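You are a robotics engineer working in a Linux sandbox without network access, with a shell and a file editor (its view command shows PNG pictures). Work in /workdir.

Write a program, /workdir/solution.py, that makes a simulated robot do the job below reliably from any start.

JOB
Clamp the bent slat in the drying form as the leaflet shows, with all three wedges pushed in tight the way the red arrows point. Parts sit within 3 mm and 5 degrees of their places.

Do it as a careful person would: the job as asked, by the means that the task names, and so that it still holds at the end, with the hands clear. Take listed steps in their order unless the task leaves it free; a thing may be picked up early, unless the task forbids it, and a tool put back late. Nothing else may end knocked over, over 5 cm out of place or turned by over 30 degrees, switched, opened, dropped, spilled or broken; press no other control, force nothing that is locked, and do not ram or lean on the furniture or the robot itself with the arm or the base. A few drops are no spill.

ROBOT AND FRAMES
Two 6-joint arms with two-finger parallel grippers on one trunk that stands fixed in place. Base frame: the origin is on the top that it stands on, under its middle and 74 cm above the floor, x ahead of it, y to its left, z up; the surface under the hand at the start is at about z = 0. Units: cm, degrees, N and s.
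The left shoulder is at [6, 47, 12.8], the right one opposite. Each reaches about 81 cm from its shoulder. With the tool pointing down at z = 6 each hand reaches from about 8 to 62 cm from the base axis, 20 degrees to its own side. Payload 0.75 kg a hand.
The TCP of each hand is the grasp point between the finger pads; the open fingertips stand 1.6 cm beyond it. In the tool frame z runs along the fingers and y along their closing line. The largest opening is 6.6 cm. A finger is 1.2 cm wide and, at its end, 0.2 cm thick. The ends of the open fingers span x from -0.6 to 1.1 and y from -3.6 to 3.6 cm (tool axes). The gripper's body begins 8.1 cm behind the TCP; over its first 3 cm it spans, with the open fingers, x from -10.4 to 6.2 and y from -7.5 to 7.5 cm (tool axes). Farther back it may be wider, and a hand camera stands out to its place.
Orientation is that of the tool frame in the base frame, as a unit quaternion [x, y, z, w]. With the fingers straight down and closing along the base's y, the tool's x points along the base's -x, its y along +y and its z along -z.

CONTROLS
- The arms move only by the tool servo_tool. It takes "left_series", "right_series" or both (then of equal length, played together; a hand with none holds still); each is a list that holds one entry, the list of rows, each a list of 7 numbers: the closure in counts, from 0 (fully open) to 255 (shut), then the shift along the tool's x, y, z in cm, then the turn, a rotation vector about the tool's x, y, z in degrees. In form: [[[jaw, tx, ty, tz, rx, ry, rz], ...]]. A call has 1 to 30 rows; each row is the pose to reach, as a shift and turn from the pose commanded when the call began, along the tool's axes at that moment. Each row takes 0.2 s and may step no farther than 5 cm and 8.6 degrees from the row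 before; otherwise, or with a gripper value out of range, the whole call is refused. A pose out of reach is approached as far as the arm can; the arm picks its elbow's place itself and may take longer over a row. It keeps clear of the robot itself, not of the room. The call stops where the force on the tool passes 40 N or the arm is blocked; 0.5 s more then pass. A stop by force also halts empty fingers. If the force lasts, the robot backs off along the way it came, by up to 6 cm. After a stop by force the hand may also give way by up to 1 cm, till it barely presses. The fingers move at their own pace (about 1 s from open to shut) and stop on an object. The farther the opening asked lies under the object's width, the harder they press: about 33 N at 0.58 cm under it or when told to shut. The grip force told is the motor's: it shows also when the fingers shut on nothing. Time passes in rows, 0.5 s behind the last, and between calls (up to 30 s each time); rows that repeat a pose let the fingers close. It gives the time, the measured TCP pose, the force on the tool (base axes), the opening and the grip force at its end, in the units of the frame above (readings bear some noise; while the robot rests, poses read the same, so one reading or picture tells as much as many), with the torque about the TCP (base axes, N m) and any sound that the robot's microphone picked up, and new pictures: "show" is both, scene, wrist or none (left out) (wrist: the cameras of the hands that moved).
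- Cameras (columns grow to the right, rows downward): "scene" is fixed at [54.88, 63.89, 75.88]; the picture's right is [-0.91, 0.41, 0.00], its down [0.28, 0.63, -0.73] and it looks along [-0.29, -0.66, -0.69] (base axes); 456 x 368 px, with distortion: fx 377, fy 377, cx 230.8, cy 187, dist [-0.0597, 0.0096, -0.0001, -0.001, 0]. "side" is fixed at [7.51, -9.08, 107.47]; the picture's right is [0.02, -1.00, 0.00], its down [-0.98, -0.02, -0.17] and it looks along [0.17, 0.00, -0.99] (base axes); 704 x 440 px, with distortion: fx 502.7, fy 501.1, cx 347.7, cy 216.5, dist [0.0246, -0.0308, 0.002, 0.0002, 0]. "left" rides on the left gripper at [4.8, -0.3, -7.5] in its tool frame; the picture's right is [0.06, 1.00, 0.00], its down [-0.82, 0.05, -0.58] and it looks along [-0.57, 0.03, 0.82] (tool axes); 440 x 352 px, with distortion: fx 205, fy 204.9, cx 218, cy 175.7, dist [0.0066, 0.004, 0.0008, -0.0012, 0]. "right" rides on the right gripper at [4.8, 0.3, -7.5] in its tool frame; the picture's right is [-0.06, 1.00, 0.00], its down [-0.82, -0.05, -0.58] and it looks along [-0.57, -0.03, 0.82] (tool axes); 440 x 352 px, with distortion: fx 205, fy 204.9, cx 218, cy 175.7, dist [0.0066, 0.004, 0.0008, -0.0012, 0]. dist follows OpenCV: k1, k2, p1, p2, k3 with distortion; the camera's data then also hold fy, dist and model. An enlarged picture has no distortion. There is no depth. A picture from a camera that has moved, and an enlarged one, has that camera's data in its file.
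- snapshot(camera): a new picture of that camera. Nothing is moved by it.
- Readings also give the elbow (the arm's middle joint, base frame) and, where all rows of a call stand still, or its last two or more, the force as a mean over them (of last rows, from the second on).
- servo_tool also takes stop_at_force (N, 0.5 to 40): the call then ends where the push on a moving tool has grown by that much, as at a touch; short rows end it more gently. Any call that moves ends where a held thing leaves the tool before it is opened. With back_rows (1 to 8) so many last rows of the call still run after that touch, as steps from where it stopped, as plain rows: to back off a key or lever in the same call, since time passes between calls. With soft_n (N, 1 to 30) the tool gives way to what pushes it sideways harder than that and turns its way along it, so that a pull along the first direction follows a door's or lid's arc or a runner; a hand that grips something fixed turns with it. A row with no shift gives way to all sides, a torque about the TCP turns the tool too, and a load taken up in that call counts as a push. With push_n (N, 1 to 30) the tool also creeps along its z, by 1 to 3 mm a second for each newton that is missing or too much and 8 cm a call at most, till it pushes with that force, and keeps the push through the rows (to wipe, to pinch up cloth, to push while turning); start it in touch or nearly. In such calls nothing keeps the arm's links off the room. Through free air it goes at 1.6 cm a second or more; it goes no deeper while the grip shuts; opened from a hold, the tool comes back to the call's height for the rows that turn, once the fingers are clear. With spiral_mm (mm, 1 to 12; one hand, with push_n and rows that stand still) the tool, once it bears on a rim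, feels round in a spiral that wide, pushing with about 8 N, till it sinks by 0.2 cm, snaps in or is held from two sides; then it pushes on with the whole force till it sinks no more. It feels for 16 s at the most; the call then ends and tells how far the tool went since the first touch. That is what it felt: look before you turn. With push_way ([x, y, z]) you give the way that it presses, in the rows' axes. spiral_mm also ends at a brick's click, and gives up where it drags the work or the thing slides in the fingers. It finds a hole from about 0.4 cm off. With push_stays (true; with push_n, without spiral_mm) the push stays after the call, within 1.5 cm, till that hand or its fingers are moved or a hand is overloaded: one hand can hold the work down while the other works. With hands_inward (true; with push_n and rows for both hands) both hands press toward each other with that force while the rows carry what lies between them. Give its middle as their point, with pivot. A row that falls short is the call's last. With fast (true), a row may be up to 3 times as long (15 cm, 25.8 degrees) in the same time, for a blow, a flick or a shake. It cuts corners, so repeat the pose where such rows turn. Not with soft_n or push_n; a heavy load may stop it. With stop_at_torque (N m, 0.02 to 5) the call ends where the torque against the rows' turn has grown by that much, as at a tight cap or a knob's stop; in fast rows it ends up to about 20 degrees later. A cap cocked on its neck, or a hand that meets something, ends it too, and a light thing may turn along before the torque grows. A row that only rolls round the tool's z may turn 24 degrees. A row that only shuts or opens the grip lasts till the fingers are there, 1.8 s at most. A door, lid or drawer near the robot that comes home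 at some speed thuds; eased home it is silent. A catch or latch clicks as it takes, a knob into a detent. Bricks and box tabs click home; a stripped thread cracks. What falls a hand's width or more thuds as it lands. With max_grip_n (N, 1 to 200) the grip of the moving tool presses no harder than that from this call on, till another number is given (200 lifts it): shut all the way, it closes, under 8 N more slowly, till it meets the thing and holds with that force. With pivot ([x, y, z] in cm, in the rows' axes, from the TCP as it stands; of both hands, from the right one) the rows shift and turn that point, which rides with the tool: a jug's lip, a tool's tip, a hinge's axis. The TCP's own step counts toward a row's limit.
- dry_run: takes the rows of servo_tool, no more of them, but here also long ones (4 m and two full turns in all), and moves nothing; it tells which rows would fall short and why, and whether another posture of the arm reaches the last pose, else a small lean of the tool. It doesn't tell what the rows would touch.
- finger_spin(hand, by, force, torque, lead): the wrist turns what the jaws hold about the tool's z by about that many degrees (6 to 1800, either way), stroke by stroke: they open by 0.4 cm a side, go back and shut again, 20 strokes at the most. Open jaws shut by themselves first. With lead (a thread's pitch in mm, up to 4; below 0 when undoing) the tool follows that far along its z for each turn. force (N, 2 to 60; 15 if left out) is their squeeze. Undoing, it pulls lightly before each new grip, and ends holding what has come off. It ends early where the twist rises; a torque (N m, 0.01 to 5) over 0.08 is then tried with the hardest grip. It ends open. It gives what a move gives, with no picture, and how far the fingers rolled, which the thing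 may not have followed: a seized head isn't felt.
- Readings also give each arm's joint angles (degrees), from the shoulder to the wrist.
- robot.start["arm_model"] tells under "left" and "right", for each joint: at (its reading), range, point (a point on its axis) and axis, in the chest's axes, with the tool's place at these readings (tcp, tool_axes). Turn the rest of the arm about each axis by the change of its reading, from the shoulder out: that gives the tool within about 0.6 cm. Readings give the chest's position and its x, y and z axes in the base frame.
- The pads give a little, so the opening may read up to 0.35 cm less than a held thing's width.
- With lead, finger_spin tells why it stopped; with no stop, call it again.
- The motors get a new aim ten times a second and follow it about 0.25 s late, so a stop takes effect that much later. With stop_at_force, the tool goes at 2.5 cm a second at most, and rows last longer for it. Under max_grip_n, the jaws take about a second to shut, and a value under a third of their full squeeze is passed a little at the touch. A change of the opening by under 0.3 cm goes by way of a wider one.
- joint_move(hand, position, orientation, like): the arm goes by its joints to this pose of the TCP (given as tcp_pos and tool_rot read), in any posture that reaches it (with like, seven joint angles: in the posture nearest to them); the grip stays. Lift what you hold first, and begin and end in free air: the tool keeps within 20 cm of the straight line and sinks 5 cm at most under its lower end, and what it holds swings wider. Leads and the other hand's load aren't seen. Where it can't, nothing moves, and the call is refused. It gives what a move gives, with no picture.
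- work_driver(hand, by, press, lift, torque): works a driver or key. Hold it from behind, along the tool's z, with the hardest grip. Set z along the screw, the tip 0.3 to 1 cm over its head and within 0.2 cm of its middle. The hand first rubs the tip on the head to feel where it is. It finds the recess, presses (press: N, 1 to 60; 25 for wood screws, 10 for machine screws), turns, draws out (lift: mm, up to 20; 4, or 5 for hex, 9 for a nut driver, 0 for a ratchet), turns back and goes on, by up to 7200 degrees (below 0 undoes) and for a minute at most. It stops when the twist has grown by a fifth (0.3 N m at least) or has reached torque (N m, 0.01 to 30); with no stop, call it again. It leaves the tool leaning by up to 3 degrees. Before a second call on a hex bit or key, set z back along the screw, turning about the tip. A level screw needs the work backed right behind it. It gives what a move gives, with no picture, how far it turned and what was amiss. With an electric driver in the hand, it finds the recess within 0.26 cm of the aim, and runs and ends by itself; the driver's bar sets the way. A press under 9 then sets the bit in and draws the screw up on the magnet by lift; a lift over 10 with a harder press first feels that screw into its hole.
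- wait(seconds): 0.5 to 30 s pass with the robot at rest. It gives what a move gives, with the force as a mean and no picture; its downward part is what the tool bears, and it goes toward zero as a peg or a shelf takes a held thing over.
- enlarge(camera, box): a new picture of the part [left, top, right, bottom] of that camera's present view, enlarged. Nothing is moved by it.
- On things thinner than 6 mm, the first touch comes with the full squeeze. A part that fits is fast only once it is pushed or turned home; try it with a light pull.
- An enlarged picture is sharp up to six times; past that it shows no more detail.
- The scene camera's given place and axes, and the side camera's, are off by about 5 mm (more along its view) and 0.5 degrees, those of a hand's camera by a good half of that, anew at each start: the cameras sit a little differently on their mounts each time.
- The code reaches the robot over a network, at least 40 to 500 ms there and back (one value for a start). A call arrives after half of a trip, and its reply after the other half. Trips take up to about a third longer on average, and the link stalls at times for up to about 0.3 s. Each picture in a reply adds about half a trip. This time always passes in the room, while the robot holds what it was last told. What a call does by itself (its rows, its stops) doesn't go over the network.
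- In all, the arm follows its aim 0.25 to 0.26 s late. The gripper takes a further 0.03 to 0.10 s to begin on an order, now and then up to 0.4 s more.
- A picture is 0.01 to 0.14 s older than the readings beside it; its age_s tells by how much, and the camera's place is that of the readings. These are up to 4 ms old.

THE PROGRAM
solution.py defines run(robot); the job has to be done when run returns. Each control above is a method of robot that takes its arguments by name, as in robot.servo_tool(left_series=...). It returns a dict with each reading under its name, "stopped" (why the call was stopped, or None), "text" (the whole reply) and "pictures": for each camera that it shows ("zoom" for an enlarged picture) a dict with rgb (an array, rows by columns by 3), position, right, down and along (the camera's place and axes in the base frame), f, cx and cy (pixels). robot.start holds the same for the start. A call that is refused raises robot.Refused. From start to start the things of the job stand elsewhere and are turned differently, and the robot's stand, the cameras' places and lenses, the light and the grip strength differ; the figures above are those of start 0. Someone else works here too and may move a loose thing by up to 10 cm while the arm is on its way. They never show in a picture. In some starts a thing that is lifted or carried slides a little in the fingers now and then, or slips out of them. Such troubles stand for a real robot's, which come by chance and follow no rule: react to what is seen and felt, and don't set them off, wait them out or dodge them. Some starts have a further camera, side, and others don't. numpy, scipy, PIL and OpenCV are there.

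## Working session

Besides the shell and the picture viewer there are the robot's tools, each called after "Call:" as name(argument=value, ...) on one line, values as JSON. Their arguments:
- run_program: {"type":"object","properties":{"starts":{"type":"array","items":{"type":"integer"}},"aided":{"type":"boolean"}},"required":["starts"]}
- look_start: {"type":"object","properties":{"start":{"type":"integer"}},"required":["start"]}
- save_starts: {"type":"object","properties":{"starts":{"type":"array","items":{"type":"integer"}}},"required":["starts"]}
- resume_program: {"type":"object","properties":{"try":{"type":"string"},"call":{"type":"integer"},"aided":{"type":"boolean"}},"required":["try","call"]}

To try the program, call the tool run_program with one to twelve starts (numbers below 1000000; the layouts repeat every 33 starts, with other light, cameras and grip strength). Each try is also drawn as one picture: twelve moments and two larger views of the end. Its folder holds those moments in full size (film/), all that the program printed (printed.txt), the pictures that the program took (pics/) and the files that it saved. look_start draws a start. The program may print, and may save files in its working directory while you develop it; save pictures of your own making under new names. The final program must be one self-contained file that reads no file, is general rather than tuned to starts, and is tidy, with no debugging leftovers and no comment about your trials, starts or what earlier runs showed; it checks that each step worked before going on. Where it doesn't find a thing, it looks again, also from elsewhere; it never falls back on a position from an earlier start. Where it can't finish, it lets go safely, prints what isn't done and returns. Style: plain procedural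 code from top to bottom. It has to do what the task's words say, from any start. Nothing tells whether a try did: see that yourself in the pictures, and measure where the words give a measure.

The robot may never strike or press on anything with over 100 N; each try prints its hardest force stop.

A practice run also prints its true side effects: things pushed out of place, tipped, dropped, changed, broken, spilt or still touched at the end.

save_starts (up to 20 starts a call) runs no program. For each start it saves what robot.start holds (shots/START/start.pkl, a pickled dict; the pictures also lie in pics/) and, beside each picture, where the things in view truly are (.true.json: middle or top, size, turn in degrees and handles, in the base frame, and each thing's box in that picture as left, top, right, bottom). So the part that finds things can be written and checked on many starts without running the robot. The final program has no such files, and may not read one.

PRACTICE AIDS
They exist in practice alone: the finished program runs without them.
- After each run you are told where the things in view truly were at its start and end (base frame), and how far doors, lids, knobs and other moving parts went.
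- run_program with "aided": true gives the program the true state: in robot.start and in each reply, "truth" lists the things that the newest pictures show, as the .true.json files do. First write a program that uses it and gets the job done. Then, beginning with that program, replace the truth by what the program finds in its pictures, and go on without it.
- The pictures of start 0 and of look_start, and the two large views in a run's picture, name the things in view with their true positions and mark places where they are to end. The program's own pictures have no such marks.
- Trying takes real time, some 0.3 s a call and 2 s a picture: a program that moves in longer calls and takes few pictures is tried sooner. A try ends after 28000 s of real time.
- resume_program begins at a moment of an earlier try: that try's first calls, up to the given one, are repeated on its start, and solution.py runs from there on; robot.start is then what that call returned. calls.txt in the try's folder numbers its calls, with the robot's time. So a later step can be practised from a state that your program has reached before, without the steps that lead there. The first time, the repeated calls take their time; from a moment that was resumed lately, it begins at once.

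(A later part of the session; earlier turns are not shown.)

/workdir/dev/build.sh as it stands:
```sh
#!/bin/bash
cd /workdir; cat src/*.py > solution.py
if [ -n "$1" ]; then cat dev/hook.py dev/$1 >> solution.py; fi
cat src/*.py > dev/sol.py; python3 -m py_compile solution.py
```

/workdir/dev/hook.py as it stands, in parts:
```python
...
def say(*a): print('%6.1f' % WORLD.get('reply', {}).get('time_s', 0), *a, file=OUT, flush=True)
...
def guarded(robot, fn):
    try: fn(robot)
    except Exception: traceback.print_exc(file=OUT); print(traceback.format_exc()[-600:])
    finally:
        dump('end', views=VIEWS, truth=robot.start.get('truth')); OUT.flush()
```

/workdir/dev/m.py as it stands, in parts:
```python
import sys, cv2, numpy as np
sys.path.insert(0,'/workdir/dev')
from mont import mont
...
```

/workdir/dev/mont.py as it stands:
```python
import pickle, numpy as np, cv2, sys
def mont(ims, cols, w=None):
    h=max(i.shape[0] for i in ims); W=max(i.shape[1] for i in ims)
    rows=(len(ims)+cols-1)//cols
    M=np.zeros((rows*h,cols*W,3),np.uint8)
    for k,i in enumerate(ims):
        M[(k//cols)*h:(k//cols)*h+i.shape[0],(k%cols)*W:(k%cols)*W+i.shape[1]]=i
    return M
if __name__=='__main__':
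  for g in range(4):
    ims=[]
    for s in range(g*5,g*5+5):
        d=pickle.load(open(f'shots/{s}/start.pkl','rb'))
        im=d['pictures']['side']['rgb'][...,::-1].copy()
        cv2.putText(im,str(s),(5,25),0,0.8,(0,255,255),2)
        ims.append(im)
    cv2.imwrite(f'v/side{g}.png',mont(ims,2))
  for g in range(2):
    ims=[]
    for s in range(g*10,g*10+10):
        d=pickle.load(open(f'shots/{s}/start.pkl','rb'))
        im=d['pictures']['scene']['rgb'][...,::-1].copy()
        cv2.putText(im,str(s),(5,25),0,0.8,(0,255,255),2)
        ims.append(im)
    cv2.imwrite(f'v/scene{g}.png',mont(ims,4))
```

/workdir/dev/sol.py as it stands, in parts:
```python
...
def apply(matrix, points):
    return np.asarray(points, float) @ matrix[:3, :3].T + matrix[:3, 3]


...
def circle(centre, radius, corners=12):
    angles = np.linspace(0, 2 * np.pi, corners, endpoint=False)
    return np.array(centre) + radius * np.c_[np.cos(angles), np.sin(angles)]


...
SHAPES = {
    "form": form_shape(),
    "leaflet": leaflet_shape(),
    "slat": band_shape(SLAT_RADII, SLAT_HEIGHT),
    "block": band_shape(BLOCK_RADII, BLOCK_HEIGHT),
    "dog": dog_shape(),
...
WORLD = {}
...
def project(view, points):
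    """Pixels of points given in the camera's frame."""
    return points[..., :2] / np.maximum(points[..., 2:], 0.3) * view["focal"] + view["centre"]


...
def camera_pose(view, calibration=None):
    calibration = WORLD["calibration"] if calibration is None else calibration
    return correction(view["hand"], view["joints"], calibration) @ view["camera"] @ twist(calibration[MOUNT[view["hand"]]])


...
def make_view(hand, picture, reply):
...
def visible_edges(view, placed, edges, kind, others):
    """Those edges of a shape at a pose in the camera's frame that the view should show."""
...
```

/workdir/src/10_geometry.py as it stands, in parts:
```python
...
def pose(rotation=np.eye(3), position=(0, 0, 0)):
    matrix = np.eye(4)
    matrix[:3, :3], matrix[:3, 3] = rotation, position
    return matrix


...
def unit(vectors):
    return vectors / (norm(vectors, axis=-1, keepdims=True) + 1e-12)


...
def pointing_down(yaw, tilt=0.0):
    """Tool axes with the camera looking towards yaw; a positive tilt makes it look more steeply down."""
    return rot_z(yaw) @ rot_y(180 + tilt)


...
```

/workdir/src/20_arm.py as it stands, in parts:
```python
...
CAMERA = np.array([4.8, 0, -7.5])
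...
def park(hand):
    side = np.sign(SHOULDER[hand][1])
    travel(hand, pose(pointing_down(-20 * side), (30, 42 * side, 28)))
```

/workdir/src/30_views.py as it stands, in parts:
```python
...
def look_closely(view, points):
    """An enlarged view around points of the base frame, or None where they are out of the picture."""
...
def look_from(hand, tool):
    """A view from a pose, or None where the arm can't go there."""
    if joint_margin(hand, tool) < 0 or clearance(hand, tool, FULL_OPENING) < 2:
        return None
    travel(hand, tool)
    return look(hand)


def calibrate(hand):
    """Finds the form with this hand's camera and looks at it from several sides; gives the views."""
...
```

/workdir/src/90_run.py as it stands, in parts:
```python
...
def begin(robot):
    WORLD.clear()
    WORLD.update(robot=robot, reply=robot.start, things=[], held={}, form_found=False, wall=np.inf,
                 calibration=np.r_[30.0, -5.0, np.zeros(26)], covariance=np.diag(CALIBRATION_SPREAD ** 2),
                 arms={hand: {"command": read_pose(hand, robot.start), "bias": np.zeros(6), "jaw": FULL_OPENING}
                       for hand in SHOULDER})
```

Call:
run_program(starts=[1,2,3,4,5,6,7,8,9,10,11,16], aided=true)

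```text
start 1: the program ran to its end; ended at 113 s after 65 calls; force stops 0; side effects: none; picture: runs/008_start1/film.png
truly, at the start (base frame, cm): bent slat middle [30.4, 16.4, 2.6], turned -162.0 degrees; curved clamping block middle [32.4, 33.7, 1.5], turned -8.0 degrees; bench dog middle [48.5, -20.8, 1.2], turned -89.0 degrees; wedge middle [21.7, -38.4, 2.1], turned -46.0 degrees; bench dog middle [47.6, -30.3, 3.8], turned -77.0 degrees; wedge middle [21.1, -22.0, 2.1], turned -100.0 degrees; bench dog middle [47.5, -13.0, 3.8], turned -175.0 degrees; wedge middle [41.4, -45.1, 2.1], turned -72.0 degrees; dog stand middle [35.0, -35.0, 1.3], turned -90.0 degrees; leaflet middle [62.2, -12.7, 13.3], turned -90.0 degrees
truly, at the end (base frame, cm): bent slat middle [30.4, 16.4, 2.6], turned -162.0 degrees; curved clamping block middle [32.4, 33.7, 1.5], turned -8.0 degrees; bench dog middle [48.5, -20.8, 1.2], turned -89.0 degrees; wedge middle [21.7, -38.4, 2.1], turned -46.0 degrees; bench dog middle [47.6, -30.3, 3.8], turned -77.0 degrees; wedge middle [21.1, -22.0, 2.1], turned -100.0 degrees; bench dog middle [47.5, -13.0, 3.8], turned -175.0 degrees; wedge middle [41.4, -45.1, 2.1], turned -72.0 degrees; dog stand middle [35.0, -35.0, 1.3], turned -90.0 degrees; wide splat middle [31.2, 54.7, 1.0], turned -1.0 degrees; narrow slat middle [22.5, 54.7, 1.0], turned 2.0 degrees; narrow slat middle [39.7, 54.7, 1.0], turned -3.0 degrees; round peg middle [47.0, 54.0, 2.3], turned -90.0 degrees; peg stand middle [47.0, 56.5, 0.9], turned -90.0 degrees; round peg middle [47.0, 59.0, 2.3], turned -90.0 degrees

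start 2: the program ran to its end; ended at 97 s after 59 calls; force stops 0; side effects: none; picture: runs/008_start2/film.png
truly, at the start (base frame, cm): bent slat middle [39.9, 10.2, 2.6], turned 135.0 degrees; curved clamping block middle [31.2, 32.0, 1.5], turned 178.0 degrees; bench dog middle [10.2, -31.5, 3.8], turned 96.0 degrees; wedge middle [21.2, -56.9, 2.1], turned -83.0 degrees; bench dog middle [49.2, -9.9, 1.2], turned -89.0 degrees; wedge middle [17.6, -8.2, 2.1], turned -9.0 degrees; bench dog middle [21.4, -18.9, 3.8], turned -94.0 degrees; wedge middle [30.9, -53.9, 2.1], turned 167.0 degrees; dog stand middle [35.0, -35.0, 1.3], turned -90.0 degrees; leaflet middle [62.7, -11.5, 13.3], turned -90.0 degrees
truly, at the end (base frame, cm): bent slat middle [39.9, 10.2, 2.6], turned 135.0 degrees; curved clamping block middle [31.2, 32.0, 1.5], turned 178.0 degrees; bench dog middle [10.2, -31.5, 3.8], turned 96.0 degrees; wedge middle [21.2, -56.9, 2.1], turned -83.0 degrees; bench dog middle [49.2, -9.9, 1.2], turned -89.0 degrees; wedge middle [17.6, -8.2, 2.1], turned -9.0 degrees; bench dog middle [21.4, -18.9, 3.8], turned -94.0 degrees; wedge middle [30.9, -53.9, 2.1], turned 167.0 degrees; dog stand middle [35.0, -35.0, 1.3], turned -90.0 degrees; wide splat middle [31.2, 54.7, 1.0], turned -1.0 degrees; narrow slat middle [22.5, 54.7, 1.0], turned 2.0 degrees; narrow slat middle [39.7, 54.7, 1.0], turned -3.0 degrees; peg stand middle [47.0, 56.5, 0.9], turned -90.0 degrees

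start 3: the program ran to its end; ended at 123 s after 62 calls; force stops 0; side effects: none; picture: runs/008_start3/film.png
truly, at the start (base frame, cm): bent slat middle [31.7, 23.7, 2.6], turned 173.0 degrees; curved clamping block middle [47.4, 42.5, 1.5], turned 28.0 degrees; bench dog middle [20.5, -20.8, 1.2], turned 106.0 degrees; wedge middle [22.0, -39.7, 2.1], turned -154.0 degrees; bench dog middle [8.1, -20.7, 3.8], turned -50.0 degrees; wedge middle [10.0, -6.6, 2.1], turned -133.0 degrees; bench dog middle [20.7, 6.5, 3.8], turned -157.0 degrees; wedge middle [31.2, -36.2, 2.1], turned -86.0 degrees; dog stand middle [35.0, -25.0, 1.3], turned -90.0 degrees; leaflet middle [56.3, -10.1, 13.3], turned -94.0 degrees
truly, at the end (base frame, cm): bent slat middle [31.7, 23.7, 2.6], turned 173.0 degrees; curved clamping block middle [47.4, 42.5, 1.5], turned 28.0 degrees; bench dog middle [20.5, -20.8, 1.2], turned 106.0 degrees; wedge middle [22.0, -39.7, 2.1], turned -154.0 degrees; bench dog middle [8.1, -20.7, 3.8], turned -50.0 degrees; wedge middle [10.0, -6.6, 2.1], turned -133.0 degrees; bench dog middle [20.7, 6.5, 3.8], turned -157.0 degrees; wedge middle [31.2, -36.2, 2.1], turned -86.0 degrees; dog stand middle [35.0, -25.0, 1.3], turned -90.0 degrees; wide splat middle [31.2, 64.7, 1.0], turned -1.0 degrees; narrow slat middle [22.5, 64.7, 1.0], turned 2.0 degrees; narrow slat middle [39.7, 64.7, 1.0], turned -3.0 degrees; round peg middle [47.0, 64.0, 2.3], turned -90.0 degrees; peg stand middle [47.0, 66.5, 0.9], turned -90.0 degrees; round peg middle [47.0, 69.0, 2.3], turned -90.0 degrees

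start 4: the program ran to its end; ended at 109 s after 67 calls; force stops 0; side effects: none; picture: runs/008_start4/film.png
truly, at the start (base frame, cm): bent slat middle [23.2, 21.7, 2.6], turned -169.0 degrees; curved clamping block middle [33.6, 34.6, 1.5], turned 170.0 degrees; bench dog middle [35.7, -20.9, 3.8], turned -180.0 degrees; wedge middle [35.4, -33.8, 2.1], turned 148.0 degrees; bench dog middle [50.0, -28.5, 3.8], turned 148.0 degrees; wedge middle [45.7, -39.6, 2.1], turned -52.0 degrees; bench dog middle [15.6, -16.5, 3.8], turned -48.0 degrees; wedge middle [49.1, -11.3, 2.1], turned 86.0 degrees; dog stand middle [35.0, -25.0, 1.3], turned -90.0 degrees; leaflet middle [62.7, -1.2, 13.3], turned -90.0 degrees
truly, at the end (base frame, cm): bent slat middle [23.2, 21.7, 2.6], turned -169.0 degrees; curved clamping block middle [33.6, 34.6, 1.5], turned 170.0 degrees; bench dog middle [35.7, -20.9, 3.8], turned -180.0 degrees; wedge middle [35.4, -33.8, 2.1], turned 148.0 degrees; bench dog middle [50.0, -28.5, 3.8], turned 148.0 degrees; wedge middle [45.7, -39.6, 2.1], turned -52.0 degrees; bench dog middle [15.6, -16.5, 3.8], turned -48.0 degrees; wedge middle [49.1, -11.3, 2.1], turned 86.0 degrees; dog stand middle [35.0, -25.0, 1.3], turned -90.0 degrees; wide splat middle [31.2, 64.7, 1.0], turned -1.0 degrees; narrow slat middle [22.5, 64.7, 1.0], turned 2.0 degrees; narrow slat middle [39.7, 64.7, 1.0], turned -3.0 degrees; peg stand middle [47.0, 66.5, 0.9], turned -90.0 degrees

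start 5: the program ran to its end; ended at 114 s after 68 calls; force stops 0; side effects: none; picture: runs/008_start5/film.png
truly, at the start (base frame, cm): bent slat middle [29.0, 24.0, 2.6], turned 23.0 degrees; curved clamping block middle [43.9, 42.8, 1.5], turned 4.0 degrees; bench dog middle [52.6, -33.7, 3.8], turned 85.0 degrees; wedge middle [57.1, -25.4, 2.1], turned 26.0 degrees; bench dog middle [19.9, -3.1, 3.8], turned 6.0 degrees; wedge middle [24.7, -39.3, 2.1], turned 147.0 degrees; bench dog middle [31.5, -22.3, 3.4], turned 22.0 degrees; wedge middle [17.7, -21.4, 2.1], turned -31.0 degrees; dog stand middle [35.0, -25.0, 1.3], turned -90.0 degrees; leaflet middle [60.7, 7.8, 13.3], turned -90.0 degrees
truly, at the end (base frame, cm): bent slat middle [29.0, 24.0, 2.6], turned 23.0 degrees; curved clamping block middle [43.9, 42.8, 1.5], turned 4.0 degrees; bench dog middle [52.6, -33.7, 3.8], turned 85.0 degrees; wedge middle [57.1, -25.4, 2.1], turned 26.0 degrees; bench dog middle [19.9, -3.1, 3.8], turned 6.0 degrees; wedge middle [24.7, -39.3, 2.1], turned 147.0 degrees; bench dog middle [31.5, -22.3, 3.4], turned 22.0 degrees; wedge middle [17.7, -21.4, 2.1], turned -31.0 degrees; dog stand middle [35.0, -25.0, 1.3], turned -90.0 degrees; wide splat middle [31.2, 64.7, 1.0], turned -1.0 degrees; narrow slat middle [22.5, 64.7, 1.0], turned 2.0 degrees; narrow slat middle [39.7, 64.7, 1.0], turned -3.0 degrees; round peg middle [47.0, 64.0, 2.3], turned -90.0 degrees; peg stand middle [47.0, 66.5, 0.9], turned -90.0 degrees; round peg middle [47.0, 69.0, 2.3], turned -90.0 degrees

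start 6: the program ran to its end; ended at 109 s after 52 calls; force stops 0; side effects: none; picture: runs/008_start6/film.png
truly, at the start (base frame, cm): bent slat middle [33.6, 21.4, 2.6], turned -8.0 degrees; curved clamping block middle [33.6, 40.9, 1.5], turned 28.0 degrees; bench dog middle [47.3, -42.2, 3.8], turned 176.0 degrees; wedge middle [30.0, -40.8, 2.1], turned -171.0 degrees; bench dog middle [13.0, -24.0, 3.8], turned 69.0 degrees; wedge middle [52.9, -30.8, 2.1], turned 24.0 degrees; bench dog middle [48.5, -3.6, 3.8], turned 40.0 degrees; wedge middle [49.1, -13.7, 2.1], turned -103.0 degrees; dog stand middle [35.0, -25.0, 1.3], turned -90.0 degrees; leaflet middle [62.7, -1.5, 13.3], turned -90.0 degrees
truly, at the end (base frame, cm): bent slat middle [33.6, 21.4, 2.6], turned -8.0 degrees; curved clamping block middle [33.6, 40.9, 1.5], turned 28.0 degrees; bench dog middle [47.3, -42.2, 3.8], turned 176.0 degrees; wedge middle [30.0, -40.8, 2.1], turned -171.0 degrees; bench dog middle [13.0, -24.0, 3.8], turned 69.0 degrees; wedge middle [52.9, -30.8, 2.1], turned 24.0 degrees; bench dog middle [48.5, -3.6, 3.8], turned 40.0 degrees; wedge middle [49.1, -13.7, 2.1], turned -103.0 degrees; dog stand middle [35.0, -25.0, 1.3], turned -90.0 degrees; wide splat middle [31.2, 64.7, 1.0], turned -1.0 degrees; narrow slat middle [22.5, 64.7, 1.0], turned 2.0 degrees; narrow slat middle [39.7, 64.7, 1.0], turned -3.0 degrees; peg stand middle [47.0, 66.5, 0.9], turned -90.0 degrees

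start 7: the program ran to its end; ended at 117 s after 60 calls; force stops 0; side effects: none; picture: runs/008_start7/film.png
truly, at the start (base frame, cm): bent slat middle [36.0, 22.5, 2.6], turned -173.0 degrees; curved clamping block middle [43.6, 38.8, 1.5], turned -17.0 degrees; bench dog middle [24.5, -15.8, 3.8], turned -104.0 degrees; wedge middle [37.9, -42.3, 2.1], turned 67.0 degrees; bench dog middle [48.6, -4.6, 3.8], turned -50.0 degrees; wedge middle [18.5, -25.0, 2.1], turned -156.0 degrees; bench dog middle [19.1, -11.2, 3.8], turned -174.0 degrees; wedge middle [28.3, -37.3, 2.1], turned 153.0 degrees; dog stand middle [35.0, -25.0, 1.3], turned -90.0 degrees; leaflet middle [62.7, -1.5, 13.3], turned -90.0 degrees
truly, at the end (base frame, cm): bent slat middle [36.0, 22.5, 2.6], turned -173.0 degrees; curved clamping block middle [43.6, 38.8, 1.5], turned -17.0 degrees; bench dog middle [24.5, -15.8, 3.8], turned -104.0 degrees; wedge middle [37.9, -42.3, 2.1], turned 67.0 degrees; bench dog middle [48.6, -4.6, 3.8], turned -50.0 degrees; wedge middle [18.5, -25.0, 2.1], turned -156.0 degrees; bench dog middle [19.1, -11.2, 3.8], turned -174.0 degrees; wedge middle [28.3, -37.3, 2.1], turned 153.0 degrees; dog stand middle [35.0, -25.0, 1.3], turned -90.0 degrees; wide splat middle [31.2, 64.7, 1.0], turned -1.0 degrees; narrow slat middle [22.5, 64.7, 1.0], turned 2.0 degrees; narrow slat middle [39.7, 64.7, 1.0], turned -3.0 degrees; round peg middle [47.0, 64.0, 2.3], turned -90.0 degrees; peg stand middle [47.0, 66.5, 0.9], turned -90.0 degrees; round peg middle [47.0, 69.0, 2.3], turned -90.0 degrees

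start 8: the program ran to its end; ended at 123 s after 63 calls; force stops 0; side effects: none; picture: runs/008_start8/film.png
truly, at the start (base frame, cm): bent slat middle [37.5, 19.6, 2.6], turned 11.0 degrees; curved clamping block middle [37.0, 35.1, 1.5], turned -19.0 degrees; bench dog middle [19.2, -24.9, 3.8], turned -172.0 degrees; wedge middle [46.8, -28.7, 2.1], turned -88.0 degrees; bench dog middle [21.3, 1.9, 3.8], turned 103.0 degrees; wedge middle [28.0, -32.0, 2.1], turned 32.0 degrees; bench dog middle [53.4, -36.4, 3.8], turned 121.0 degrees; wedge middle [23.8, -41.6, 2.1], turned -59.0 degrees; dog stand middle [35.0, -25.0, 1.3], turned -90.0 degrees; leaflet middle [62.7, -1.5, 13.3], turned -90.0 degrees
truly, at the end (base frame, cm): bent slat middle [37.5, 19.6, 2.6], turned 11.0 degrees; curved clamping block middle [37.0, 35.1, 1.5], turned -19.0 degrees; bench dog middle [19.2, -24.9, 3.8], turned -172.0 degrees; wedge middle [46.8, -28.7, 2.1], turned -88.0 degrees; bench dog middle [21.3, 1.9, 3.8], turned 103.0 degrees; wedge middle [28.0, -32.0, 2.1], turned 32.0 degrees; bench dog middle [53.4, -36.4, 3.8], turned 121.0 degrees; wedge middle [23.8, -41.6, 2.1], turned -59.0 degrees; dog stand middle [35.0, -25.0, 1.3], turned -90.0 degrees; wide splat middle [31.2, 64.7, 1.0], turned -1.0 degrees; narrow slat middle [22.5, 64.7, 1.0], turned 2.0 degrees; narrow slat middle [39.7, 64.7, 1.0], turned -3.0 degrees; round peg middle [47.0, 64.0, 2.3], turned -90.0 degrees; peg stand middle [47.0, 66.5, 0.9], turned -90.0 degrees

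start 9: the program ran to its end; ended at 99 s after 58 calls; force stops 0; side effects: none; picture: runs/008_start9/film.png
truly, at the start (base frame, cm): bent slat middle [46.1, 22.9, 2.6], turned -176.0 degrees; curved clamping block middle [38.1, 43.4, 1.5], turned -12.0 degrees; bench dog middle [15.8, -22.2, 3.8], turned 95.0 degrees; wedge middle [59.6, -35.4, 2.1], turned 140.0 degrees; bench dog middle [18.4, 2.6, 3.8], turned 147.0 degrees; wedge middle [35.9, -37.2, 2.1], turned 53.0 degrees; bench dog middle [18.5, -35.4, 3.8], turned 84.0 degrees; wedge middle [51.1, -30.0, 2.1], turned -44.0 degrees; dog stand middle [35.0, -25.0, 1.3], turned -90.0 degrees; leaflet middle [62.1, -3.2, 13.3], turned -89.0 degrees
truly, at the end (base frame, cm): bent slat middle [46.1, 22.9, 2.6], turned -176.0 degrees; curved clamping block middle [38.1, 43.4, 1.5], turned -12.0 degrees; bench dog middle [15.8, -22.2, 3.8], turned 95.0 degrees; wedge middle [59.6, -35.4, 2.1], turned 140.0 degrees; bench dog middle [18.4, 2.6, 3.8], turned 147.0 degrees; wedge middle [35.9, -37.2, 2.1], turned 53.0 degrees; bench dog middle [18.5, -35.4, 3.8], turned 84.0 degrees; wedge middle [51.1, -30.0, 2.1], turned -44.0 degrees; dog stand middle [35.0, -25.0, 1.3], turned -90.0 degrees; wide splat middle [31.2, 64.7, 1.0], turned -1.0 degrees; narrow slat middle [22.5, 64.7, 1.0], turned 2.0 degrees; narrow slat middle [39.7, 64.7, 1.0], turned -3.0 degrees; peg stand middle [47.0, 66.5, 0.9], turned -90.0 degrees

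start 10: the program ran to its end; ended at 101 s after 54 calls; force stops 0; side effects: none; picture: runs/008_start10/film.png
truly, at the start (base frame, cm): bent slat middle [28.0, 13.2, 2.6], turned -171.0 degrees; curved clamping block middle [29.0, 33.1, 1.5], turned 1.0 degrees; bench dog middle [46.1, -11.1, 3.8], turned 33.0 degrees; wedge middle [40.2, -47.2, 2.1], turned 51.0 degrees; bench dog middle [19.7, -18.2, 3.8], turned -38.0 degrees; wedge middle [10.9, -31.6, 2.1], turned 12.0 degrees; bench dog middle [9.3, -17.6, 3.8], turned -58.0 degrees; wedge middle [20.8, -35.5, 2.1], turned 33.0 degrees; dog stand middle [35.0, -35.0, 1.3], turned -90.0 degrees; leaflet middle [60.8, -13.2, 13.3], turned -92.0 degrees
truly, at the end (base frame, cm): bent slat middle [28.0, 13.2, 2.6], turned -171.0 degrees; curved clamping block middle [29.0, 33.1, 1.5], turned 1.0 degrees; bench dog middle [46.1, -11.1, 3.8], turned 33.0 degrees; wedge middle [40.2, -47.2, 2.1], turned 51.0 degrees; bench dog middle [19.7, -18.2, 3.8], turned -38.0 degrees; wedge middle [10.9, -31.6, 2.1], turned 12.0 degrees; bench dog middle [9.3, -17.6, 3.8], turned -58.0 degrees; wedge middle [20.8, -35.5, 2.1], turned 33.0 degrees; dog stand middle [35.0, -35.0, 1.3], turned -90.0 degrees; wide splat middle [31.2, 54.7, 1.0], turned -1.0 degrees; narrow slat middle [22.5, 54.7, 1.0], turned 2.0 degrees; narrow slat middle [39.7, 54.7, 1.0], turned -3.0 degrees; round peg middle [47.0, 54.0, 2.3], turned -90.0 degrees; peg stand middle [47.0, 56.5, 0.9], turned -90.0 degrees

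start 11: the program ran to its end; ended at 119 s after 68 calls; force stops 0; side effects: none; picture: runs/008_start11/film.png
truly, at the start (base frame, cm): bent slat middle [35.8, 23.0, 2.6], turned 177.0 degrees; curved clamping block middle [31.9, 35.7, 1.5], turned -176.0 degrees; bench dog middle [45.8, -35.7, 3.8], turned -110.0 degrees; wedge middle [-1.1, -10.9, 2.1], turned 122.0 degrees; bench dog middle [42.4, -29.6, 3.8], turned 98.0 degrees; wedge middle [28.7, -35.4, 2.1], turned -4.0 degrees; bench dog middle [37.3, -37.4, 3.8], turned -72.0 degrees; wedge middle [20.1, -38.1, 2.1], turned 167.0 degrees; dog stand middle [25.0, -25.0, 1.3], turned -90.0 degrees; round peg middle [37.0, 64.0, 2.3], turned -90.0 degrees; peg stand middle [37.0, 66.5, 0.9], turned -90.0 degrees; narrow slat middle [29.7, 64.7, 1.0], turned -3.0 degrees; round peg middle [37.0, 69.0, 2.3], turned -90.0 degrees; wide splat middle [21.2, 64.7, 1.0], turned -1.0 degrees; leaflet middle [48.3, -4.3, 13.3], turned -83.0 degrees
truly, at the end (base frame, cm): bent slat middle [35.8, 23.0, 2.6], turned 177.0 degrees; curved clamping block middle [31.9, 35.7, 1.5], turned -176.0 degrees; bench dog middle [45.8, -35.7, 3.8], turned -110.0 degrees; wedge middle [-1.1, -10.9, 2.1], turned 122.0 degrees; bench dog middle [42.4, -29.6, 3.8], turned 98.0 degrees; wedge middle [28.7, -35.4, 2.1], turned -4.0 degrees; bench dog middle [37.3, -37.4, 3.8], turned -72.0 degrees; wedge middle [20.1, -38.1, 2.1], turned 167.0 degrees; dog stand middle [25.0, -25.0, 1.3], turned -90.0 degrees; round peg middle [37.0, 64.0, 2.3], turned -90.0 degrees; narrow slat middle [29.7, 64.7, 1.0], turned -3.0 degrees; wide splat middle [21.2, 64.7, 1.0], turned -1.0 degrees; peg stand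 middle [37.0, 66.5, 0.9], turned -90.0 degrees

start 16: the program ran to its end; ended at 115 s after 53 calls; force stops 0; side effects: none; picture: runs/008_start16/film.png
truly, at the start (base frame, cm): bent slat middle [25.4, 15.2, 2.6], turned -166.0 degrees; curved clamping block middle [27.7, 30.8, 1.5], turned -19.0 degrees; bench dog middle [20.9, -50.5, 3.8], turned 88.0 degrees; wedge middle [55.4, -39.3, 2.1], turned 2.0 degrees; bench dog middle [34.3, -32.5, 1.2], turned 84.0 degrees; wedge middle [30.5, -46.2, 2.1], turned -97.0 degrees; bench dog middle [49.6, -32.0, 3.8], turned 41.0 degrees; wedge middle [9.2, -29.0, 2.1], turned -68.0 degrees; round peg middle [47.0, 54.0, 2.3], turned -90.0 degrees; narrow slat middle [39.7, 54.7, 1.0], turned -3.0 degrees; dog stand middle [35.4, -35.9, 1.3], turned -98.0 degrees; wide splat middle [31.2, 54.7, 1.0], turned -1.0 degrees; round peg middle [47.0, 59.0, 2.3], turned -90.0 degrees; peg stand middle [47.0, 56.5, 0.9], turned -90.0 degrees; narrow slat middle [22.5, 54.7, 1.0], turned 2.0 degrees
truly, at the end (base frame, cm): bent slat middle [25.4, 15.2, 2.6], turned -166.0 degrees; curved clamping block middle [27.7, 30.8, 1.5], turned -19.0 degrees; bench dog middle [20.9, -50.5, 3.8], turned 88.0 degrees; wedge middle [55.4, -39.3, 2.1], turned 2.0 degrees; bench dog middle [34.3, -32.5, 1.2], turned 84.0 degrees; wedge middle [30.5, -46.2, 2.1], turned -97.0 degrees; bench dog middle [49.6, -32.0, 3.8], turned 41.0 degrees; wedge middle [9.2, -29.0, 2.1], turned -68.0 degrees; dog stand middle [35.4, -35.9, 1.3], turned -98.0 degrees; wide splat middle [31.2, 54.7, 1.0], turned -1.0 degrees; narrow slat middle [22.5, 54.7, 1.0], turned 2.0 degrees; narrow slat middle [39.7, 54.7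, 1.0], turned -3.0 degrees; round peg middle [47.0, 54.0, 2.3], turned -90.0 degrees; peg stand middle [47.0, 56.5, 0.9], turned -90.0 degrees; round peg middle [47.0, 59.0, 2.3], turned -90.0 degrees
```

```bash
cd /workdir && for s in 1 2 3 4 5 6 7 8 9 10 11 16; do echo "== $s"; grep -c Trace runs/008_start$s/out.txt; grep "recal" runs/008_start$s/out.txt | awk '{print $8}' | tr '\n' ' '; echo; tail -2 runs/008_start$s/out.txt | head -1 | cut -c1-200; grep -E "cannot|False" runs/008_start$s/out.txt | cut -c1-100; done; python3 - <<'E'
import pickle,json
d=pickle.load(open('runs/008_start1/end.pkl','rb'))
print(json.dumps(d['truth'][2])[:700]); print(len(d['views']), d['views'][3][2].keys())
E
```

```text
== 1
0
1.00 0.93 0.40 0.44 0.32 0.87 0.94 0.97 0.85 0.88 0.75 0.78 0.85 0.89 0.90 1.00 0.94 0.94 0.93 0.94 0.96 0.90 0.88 0.95 0.74 0.96 0.94 
 112.7 [ 34.65 -11.18  -0.15   0.11  -0.74   0.29   0.42   2.44   0.23  -0.98   0.13  -0.08  -0.29   0.36   0.22  -0.08  -0.66  -0.05   0.43   2.51   0.14  -1.34   0.25  -0.12  -0.64  -0.14   0.1   -0
== 2
0
1.00 0.98 0.45 0.43 0.30 0.92 0.95 0.96 0.89 0.91 0.39 0.48 0.89 0.89 1.00 0.92 0.92 0.21 0.93 0.95 0.91 0.89 0.97 0.68 0.00 0.92 
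  96.7 [ 35.31 -11.51  -0.01  -0.05   0.37  -0.31  -0.09  -1.25  -0.55  -0.54   0.3    0.18  -0.16  -0.23   0.14   0.23  -0.67   0.07  -0.27   1.03  -0.87  -1.05   0.04  -0.06   0.16   0.01   0.1   -0
  28.3 cannot 22 -36
== 3
0
0.94 0.88 0.35 0.27 0.24 0.87 0.91 0.96 0.82 0.81 0.80 0.57 0.49 0.82 0.88 1.00 0.93 0.93 0.93 0.23 0.90 0.93 0.98 0.95 0.89 0.90 0.90 
 122.8 [34.38 -1.61 -0.17 -0.14 -0.18  0.52 -0.39 -0.19  1.48 -1.83 -0.1   0.1  -0.47 -0.   -0.03 -0.09 -0.14  0.55 -0.11  0.01  1.42  1.49 -0.23  0.16 -0.13 -0.21  0.05 -0.13]
== 4
0
1.00 0.95 0.39 0.21 0.22 0.90 0.96 0.98 0.90 0.84 0.86 0.53 0.36 0.84 0.93 1.00 0.95 0.95 0.95 0.95 0.92 0.94 0.97 0.95 0.88 0.98 0.91 
 108.9 [34.81 -1.47 -0.01 -0.14 -0.15 -0.13 -0.07  0.2   0.04  1.8   0.21 -0.16  0.08  0.18 -0.08  0.02 -0.96 -0.36  0.03  2.05  1.   -0.67 -0.26  0.01 -0.18 -0.    0.11  0.31]
== 5
0
0.89 0.94 0.45 0.28 0.29 0.88 0.95 0.99 0.88 0.81 0.86 0.81 0.69 0.87 0.91 1.00 0.94 0.94 0.25 0.35 0.92 0.94 0.96 0.92 0.86 0.97 0.88 
 113.6 [34.03 -1.53 -0.05  0.06  1.5  -0.26  0.15 -3.96  2.78 -2.33  0.15  0.15  0.26 -0.23 -0.06  0.07 -0.8  -0.08  0.22  2.14  2.27  0.76 -0.18  0.04 -0.08 -0.09 -0.05 -0.02]
== 6
0
0.77 0.92 0.38 0.42 0.27 0.33 0.88 0.88 0.87 0.88 0.29 0.94 0.94 0.94 0.25 0.96 0.87 0.85 0.88 0.62 0.68 0.89 0.90 1.00 0.89 0.89 0.89 0.30 0.88 0.90 0.93 0.88 0.84 0.84 0.79 
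 108.8 [34.4  -1.57  0.15  0.22 -0.63  0.44 -0.8   1.35  1.71  0.77 -0.02  0.1  -0.29  0.32  0.29  0.01  0.63  1.03 -0.2  -2.04  1.09  2.66  0.2   0.14 -0.48 -0.01  0.21 -0.07]
== 7
0
1.00 0.92 0.40 0.17 0.32 0.89 0.96 0.96 0.85 0.84 0.90 0.73 0.91 0.90 0.97 0.90 0.90 0.90 0.90 0.90 0.95 0.95 0.94 0.90 0.96 0.86 
 117.1 [34.96 -1.38 -0.14  0.5   1.02  0.1  -0.04 -1.96  0.73 -0.29  0.01 -0.12  0.14  0.1   0.16 -0.04  0.17  0.25 -0.09  0.78 -1.03  0.29  0.12  0.23 -0.59 -0.09 -0.14 -0.16]
  30.6 cannot 22 -36
== 8
0
0.98 0.92 0.39 0.31 0.18 0.89 0.95 0.98 0.85 0.86 0.51 0.69 0.88 0.93 1.00 0.93 0.93 0.34 0.94 0.91 0.94 0.96 0.95 0.72 0.75 0.91 
 122.9 [34.74 -1.55 -0.16  0.22 -1.32  0.86 -0.41  3.08 -0.06  0.6   0.25  0.05 -0.15  0.26  0.28  0.03  1.35  0.67 -0.3  -3.22 -0.4  -3.08  0.13  0.01  0.06 -0.1  -0.24 -0.3 ]
  31.7 cannot 22 -36
== 9
0
0.98 0.91 0.37 0.31 0.25 0.87 0.95 0.98 0.84 0.81 0.86 0.36 0.71 0.91 0.89 1.00 0.94 0.94 0.94 0.32 0.92 0.94 0.98 0.96 0.89 0.94 0.88 
  98.8 [34.34 -1.19 -0.18  0.93 -0.2   0.76 -0.24  2.36  3.1  -0.01 -0.12  0.29 -0.27  0.02  0.05 -0.14  1.84  0.82 -0.55 -2.99  0.47 -4.02 -0.02 -0.05 -0.57  0.31 -0.15 -0.15]
== 10
0
1.00 0.98 0.41 0.30 0.40 0.91 0.95 0.95 0.86 0.87 0.84 0.87 0.93 0.89 1.00 0.91 0.91 0.91 0.91 0.95 0.89 0.86 0.89 0.68 0.00 0.88 
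 101.2 [ 35.53 -11.37  -0.15   0.09  -0.19   0.26   0.06   0.8   -2.24   1.63  -0.01   0.27  -0.07   0.05   0.17   0.16   0.53   0.47  -0.19  -0.84  -1.89   0.85  -0.18  -0.14  -0.07   0.24  -0.12  -0
  30.2 cannot 22 -36
== 11
0
1.00 0.92 0.28 0.48 0.24 0.91 0.94 0.98 0.90 0.82 0.96 0.92 0.91 0.96 0.97 0.92 0.31 0.92 0.27 0.89 0.94 0.90 0.76 0.94 0.96 0.83 
 118.8 [25.28 -1.63 -0.03  0.05  0.11  0.35 -0.55 -0.24 -0.69 -2.18  0.06  0.03 -0.52  0.22 -0.   -0.1   0.66  0.6  -0.38 -1.79 -1.16 -1.75  0.32 -0.05  0.34 -0.03 -0.38 -0.23]
  28.7 cannot 22 -36
== 16
0
0.98 0.96 0.47 0.37 0.39 0.91 0.93 0.96 0.90 0.92 0.83 0.73 0.78 0.94 0.89 0.98 0.95 0.95 0.24 0.95 0.97 0.92 0.92 0.95 0.69 0.84 0.90 
 114.7 [ 34.73 -11.02  -0.1    0.83   1.12   0.19   0.36  -1.28   2.35  -3.24  -0.07  -0.03  -0.13  -0.2   -0.03  -0.15   0.07   0.06  -0.     1.63  -0.57   0.58  -0.25   0.42   0.37   0.12  -0.12  -0
{"name": "bench dog", "centre": [48.5, -20.8, 1.2], "size": [2.4, 2.4, 7.6], "yaw": -89.0, "tilt": 90, "foot_top_z": [-0.2, 2.6]}
19 dict_keys(['stopped', 'text', 'time_s', 'left_tcp_pos', 'left_tool_rot', 'left_contact_force', 'left_ft_torque', 'left_grip_width', 'left_grasp_force', 'left_joint angles', 'left_elbow', 'right_tcp_pos', 'right_tool_rot', 'right_contact_force', 'right_ft_torque', 'right_grip_width', 'right_grasp_force', 'right_joint angles', 'right_elbow', "right joints allow a turn about the tool's z of", 'chest position', 'chest axes', 'truth'])
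```

```bash
cd /workdir && cat > dev/off.py <<'E'
import sys, pickle, json, importlib
sys.path.insert(0,'/workdir/dev')
import numpy as np, cv2
import sol as S
from sol import *
from mont import mont
np.set_printoptions(precision=2, suppress=True, linewidth=200)
def load(run, name='end'):
    d=pickle.load(open(f'/workdir/runs/{run}/{name}.pkl','rb'))
    WORLD.clear(); WORLD.update(d['W'])
    vs=[]
    for k,(hand,pic,rep) in enumerate(d['views']):
        v=make_view(hand,pic,rep); v['id']=k; v['pic']=pic; v['reply']=rep
        f=np.array([pic['f'],pic.get('fy',pic['f'])]); M=np.array([[f[0],0,pic['cx']],[0,f[1],pic['cy']],[0,0,1]])
        v['rgb']=cv2.undistort(pic['rgb'],M,np.array(pic.get('dist',np.zeros(5)),float))
        vs.append(v)
    return d,vs
def bgr(v,sc=1):
    im=v['rgb'][...,::-1].copy()
    if sc!=1: im=cv2.resize(im,None,fx=sc,fy=sc,interpolation=cv2.INTER_CUBIC if sc>1 else cv2.INTER_AREA)
    cv2.putText(im,str(v['id']),(3,14),0,0.5,(0,255,255),1)
    return im
def draw(im,v,thing,sc=1,col=(0,255,0),others=()):
    placed=inv(camera_pose(v))@thing['pose']
    if 'edges' in SHAPES[thing['kind']]:
        e=visible_edges(v,placed,SHAPES[thing['kind']]['edges'],thing['kind'],others)
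    else: e=SHAPES[thing['kind']]['skin']
    if not len(e): return
    p=apply(placed,e[:,:3]); p=p[p[:,2]>1]
    for u in project(v,p):
        if abs(u).max()<5000: cv2.circle(im,tuple(np.int32((u+0.5)*sc*16-8)),10,col,-1,cv2.LINE_AA,4)
E
python3 - <<'E'
import sys; sys.path.insert(0,'dev')
from off import *
d,vs=load('008_start1')
cv2.imwrite('v/a.png',mont([bgr(v,0.9) for v in vs[:1]+vs[4:12]+vs[15:18]],4))
E
```

```text
(no output)
```

View /workdir/v/a.png

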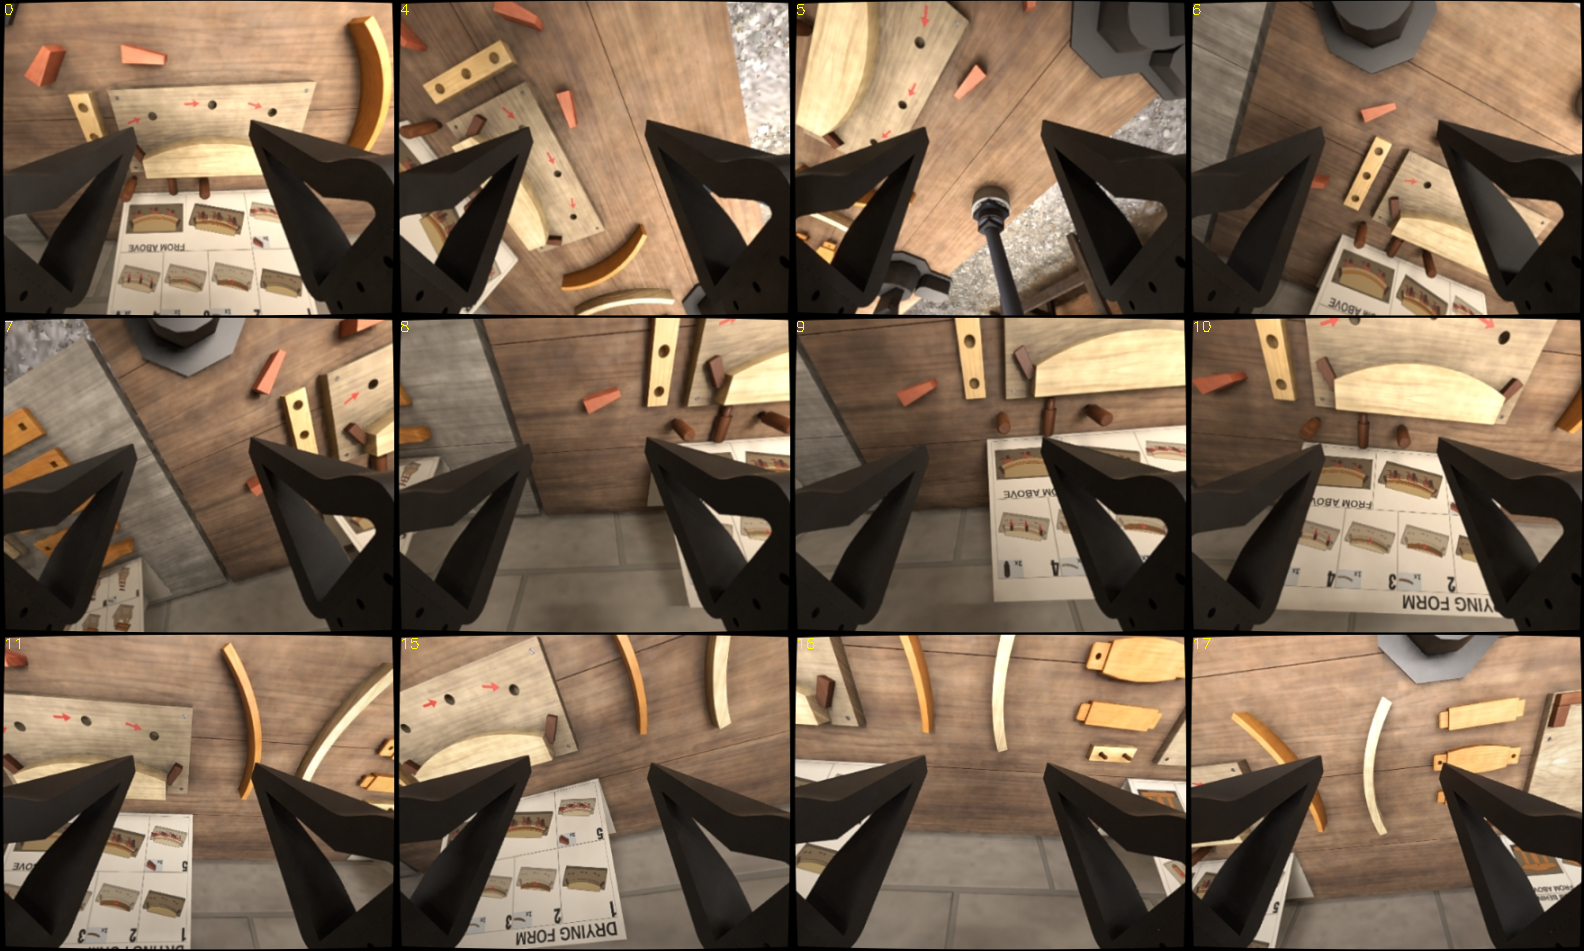

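```bash
cd /workdir && cat > dev/t_close.py <<'E'
def job(robot):
    begin(robot)
    park('left')
    calibrate('right')
    T = robot.start['truth']
    dog = min((t for t in T if t['name'] == 'bench dog'), key=lambda t: np.hypot(t['centre'][0] - 25, t['centre'][1] + 25))
    wedge = min((t for t in T if t['name'] == 'wedge'), key=lambda t: np.hypot(t['centre'][0] - 28, t['centre'][1] + 35))
    for t in (dog, wedge):
        c = np.array(t['centre'])
        for yaw, tilt, d in ((0, -20, 13), (90, -25, 13), (-60, -20, 13), (45, 30, 15), (170, -15, 13), (0, 20, 14)):
            R = pointing_down(yaw, tilt)
            ray = R @ unit(np.array([-0.45, 0, 0.89]))
            cam = c - ray * (d + 4)
            v = look_from('right', pose(R, cam - R @ CAMERA))
            if v:
                z = look_closely(v, c + 3.0 * np.array(list(itertools.product((1, -1), (1, -1), (1, -1)))))
                say(t['name'], yaw, tilt, v['id'], z and z['id'])
            else: say('cannot', yaw, tilt)
    park('right')
def run(robot): guarded(robot, job)
E
dev/build.sh t_close.py
```

```text
(no output)
```

Call:
run_program(starts=[8], aided=true)

```text
start 8: the program ran to its end; ended at 107 s after 48 calls; force stops 0; side effects: none; picture: runs/009_start8/film.png
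truly, at the start (base frame, cm): bent slat middle [37.5, 19.6, 2.6], turned 11.0 degrees; curved clamping block middle [37.0, 35.1, 1.5], turned -19.0 degrees; bench dog middle [19.2, -24.9, 3.8], turned -172.0 degrees; wedge middle [46.8, -28.7, 2.1], turned -88.0 degrees; bench dog middle [21.3, 1.9, 3.8], turned 103.0 degrees; wedge middle [28.0, -32.0, 2.1], turned 32.0 degrees; bench dog middle [53.4, -36.4, 3.8], turned 121.0 degrees; wedge middle [23.8, -41.6, 2.1], turned -59.0 degrees; dog stand middle [35.0, -25.0, 1.3], turned -90.0 degrees; leaflet middle [62.7, -1.5, 13.3], turned -90.0 degrees
truly, at the end (base frame, cm): bent slat middle [37.5, 19.6, 2.6], turned 11.0 degrees; curved clamping block middle [37.0, 35.1, 1.5], turned -19.0 degrees; bench dog middle [22.8, -22.0, 1.2], turned 129.0 degrees; wedge middle [46.8, -28.7, 2.1], turned -88.0 degrees; bench dog middle [21.3, 1.9, 3.8], turned 103.0 degrees; wedge middle [28.0, -32.0, 2.1], turned 32.0 degrees; bench dog middle [53.4, -36.4, 3.8], turned 121.0 degrees; wedge middle [23.8, -41.6, 2.1], turned -59.0 degrees; dog stand middle [35.0, -25.0, 1.3], turned -90.0 degrees; wide splat middle [31.2, 64.7, 1.0], turned -1.0 degrees; narrow slat middle [22.5, 64.7, 1.0], turned 2.0 degrees; narrow slat middle [39.7, 64.7, 1.0], turned -3.0 degrees; round peg middle [47.0, 64.0, 2.3], turned -90.0 degrees; peg stand middle [47.0, 66.5, 0.9], turned -90.0 degrees
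```

```bash
cd /workdir && grep -E "dog|wedge|cannot" runs/009_start8/out.txt; python3 - <<'E'
import sys; sys.path.insert(0,'dev')
from off import *
d,vs=load('009_start8')
z=[v for v in vs if v['focal'][0]>250]
print([(v['id'],v['rgb'].shape,v['focal']) for v in z])
cv2.imwrite('v/a.png',mont([bgr(v,400/v['rgb'].shape[1]) for v in z],4))
E
```

```text
  25.5 bench dog 0 -20 4 5
  31.0 bench dog 90 -25 6 7
  39.0 bench dog -60 -20 8 9
  45.6 bench dog 45 30 10 11
  52.8 bench dog 170 -15 12 13
  62.4 bench dog 0 20 14 15
  66.3 wedge 0 -20 16 17
  71.8 wedge 90 -25 18 19
  79.8 wedge -60 -20 20 21
  86.3 wedge 45 30 22 23
  93.6 wedge 170 -15 24 25
 103.2 wedge 0 20 26 27
[(5, (351, 440, 3), array([435.9, 435.9])), (7, (351, 440, 3), array([444.2, 444.2])), (9, (351, 440, 3), array([384.8, 384.8])), (11, (351, 440, 3), array([433.4, 433.4])), (13, (351, 440, 3), array([415.8, 415.8])), (15, (351, 440, 3), array([550.7, 550.7])), (17, (351, 440, 3), array([441.4, 441.4])), (19, (351, 440, 3), array([433.4, 433.4])), (21, (351, 440, 3), array([382.9, 382.9])), (23, (351, 440, 3), array([430.9, 430.9])), (25, (351, 440, 3), array([418.4, 418.4])), (27, (351, 440, 3), array([560.6, 560.6]))]
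```

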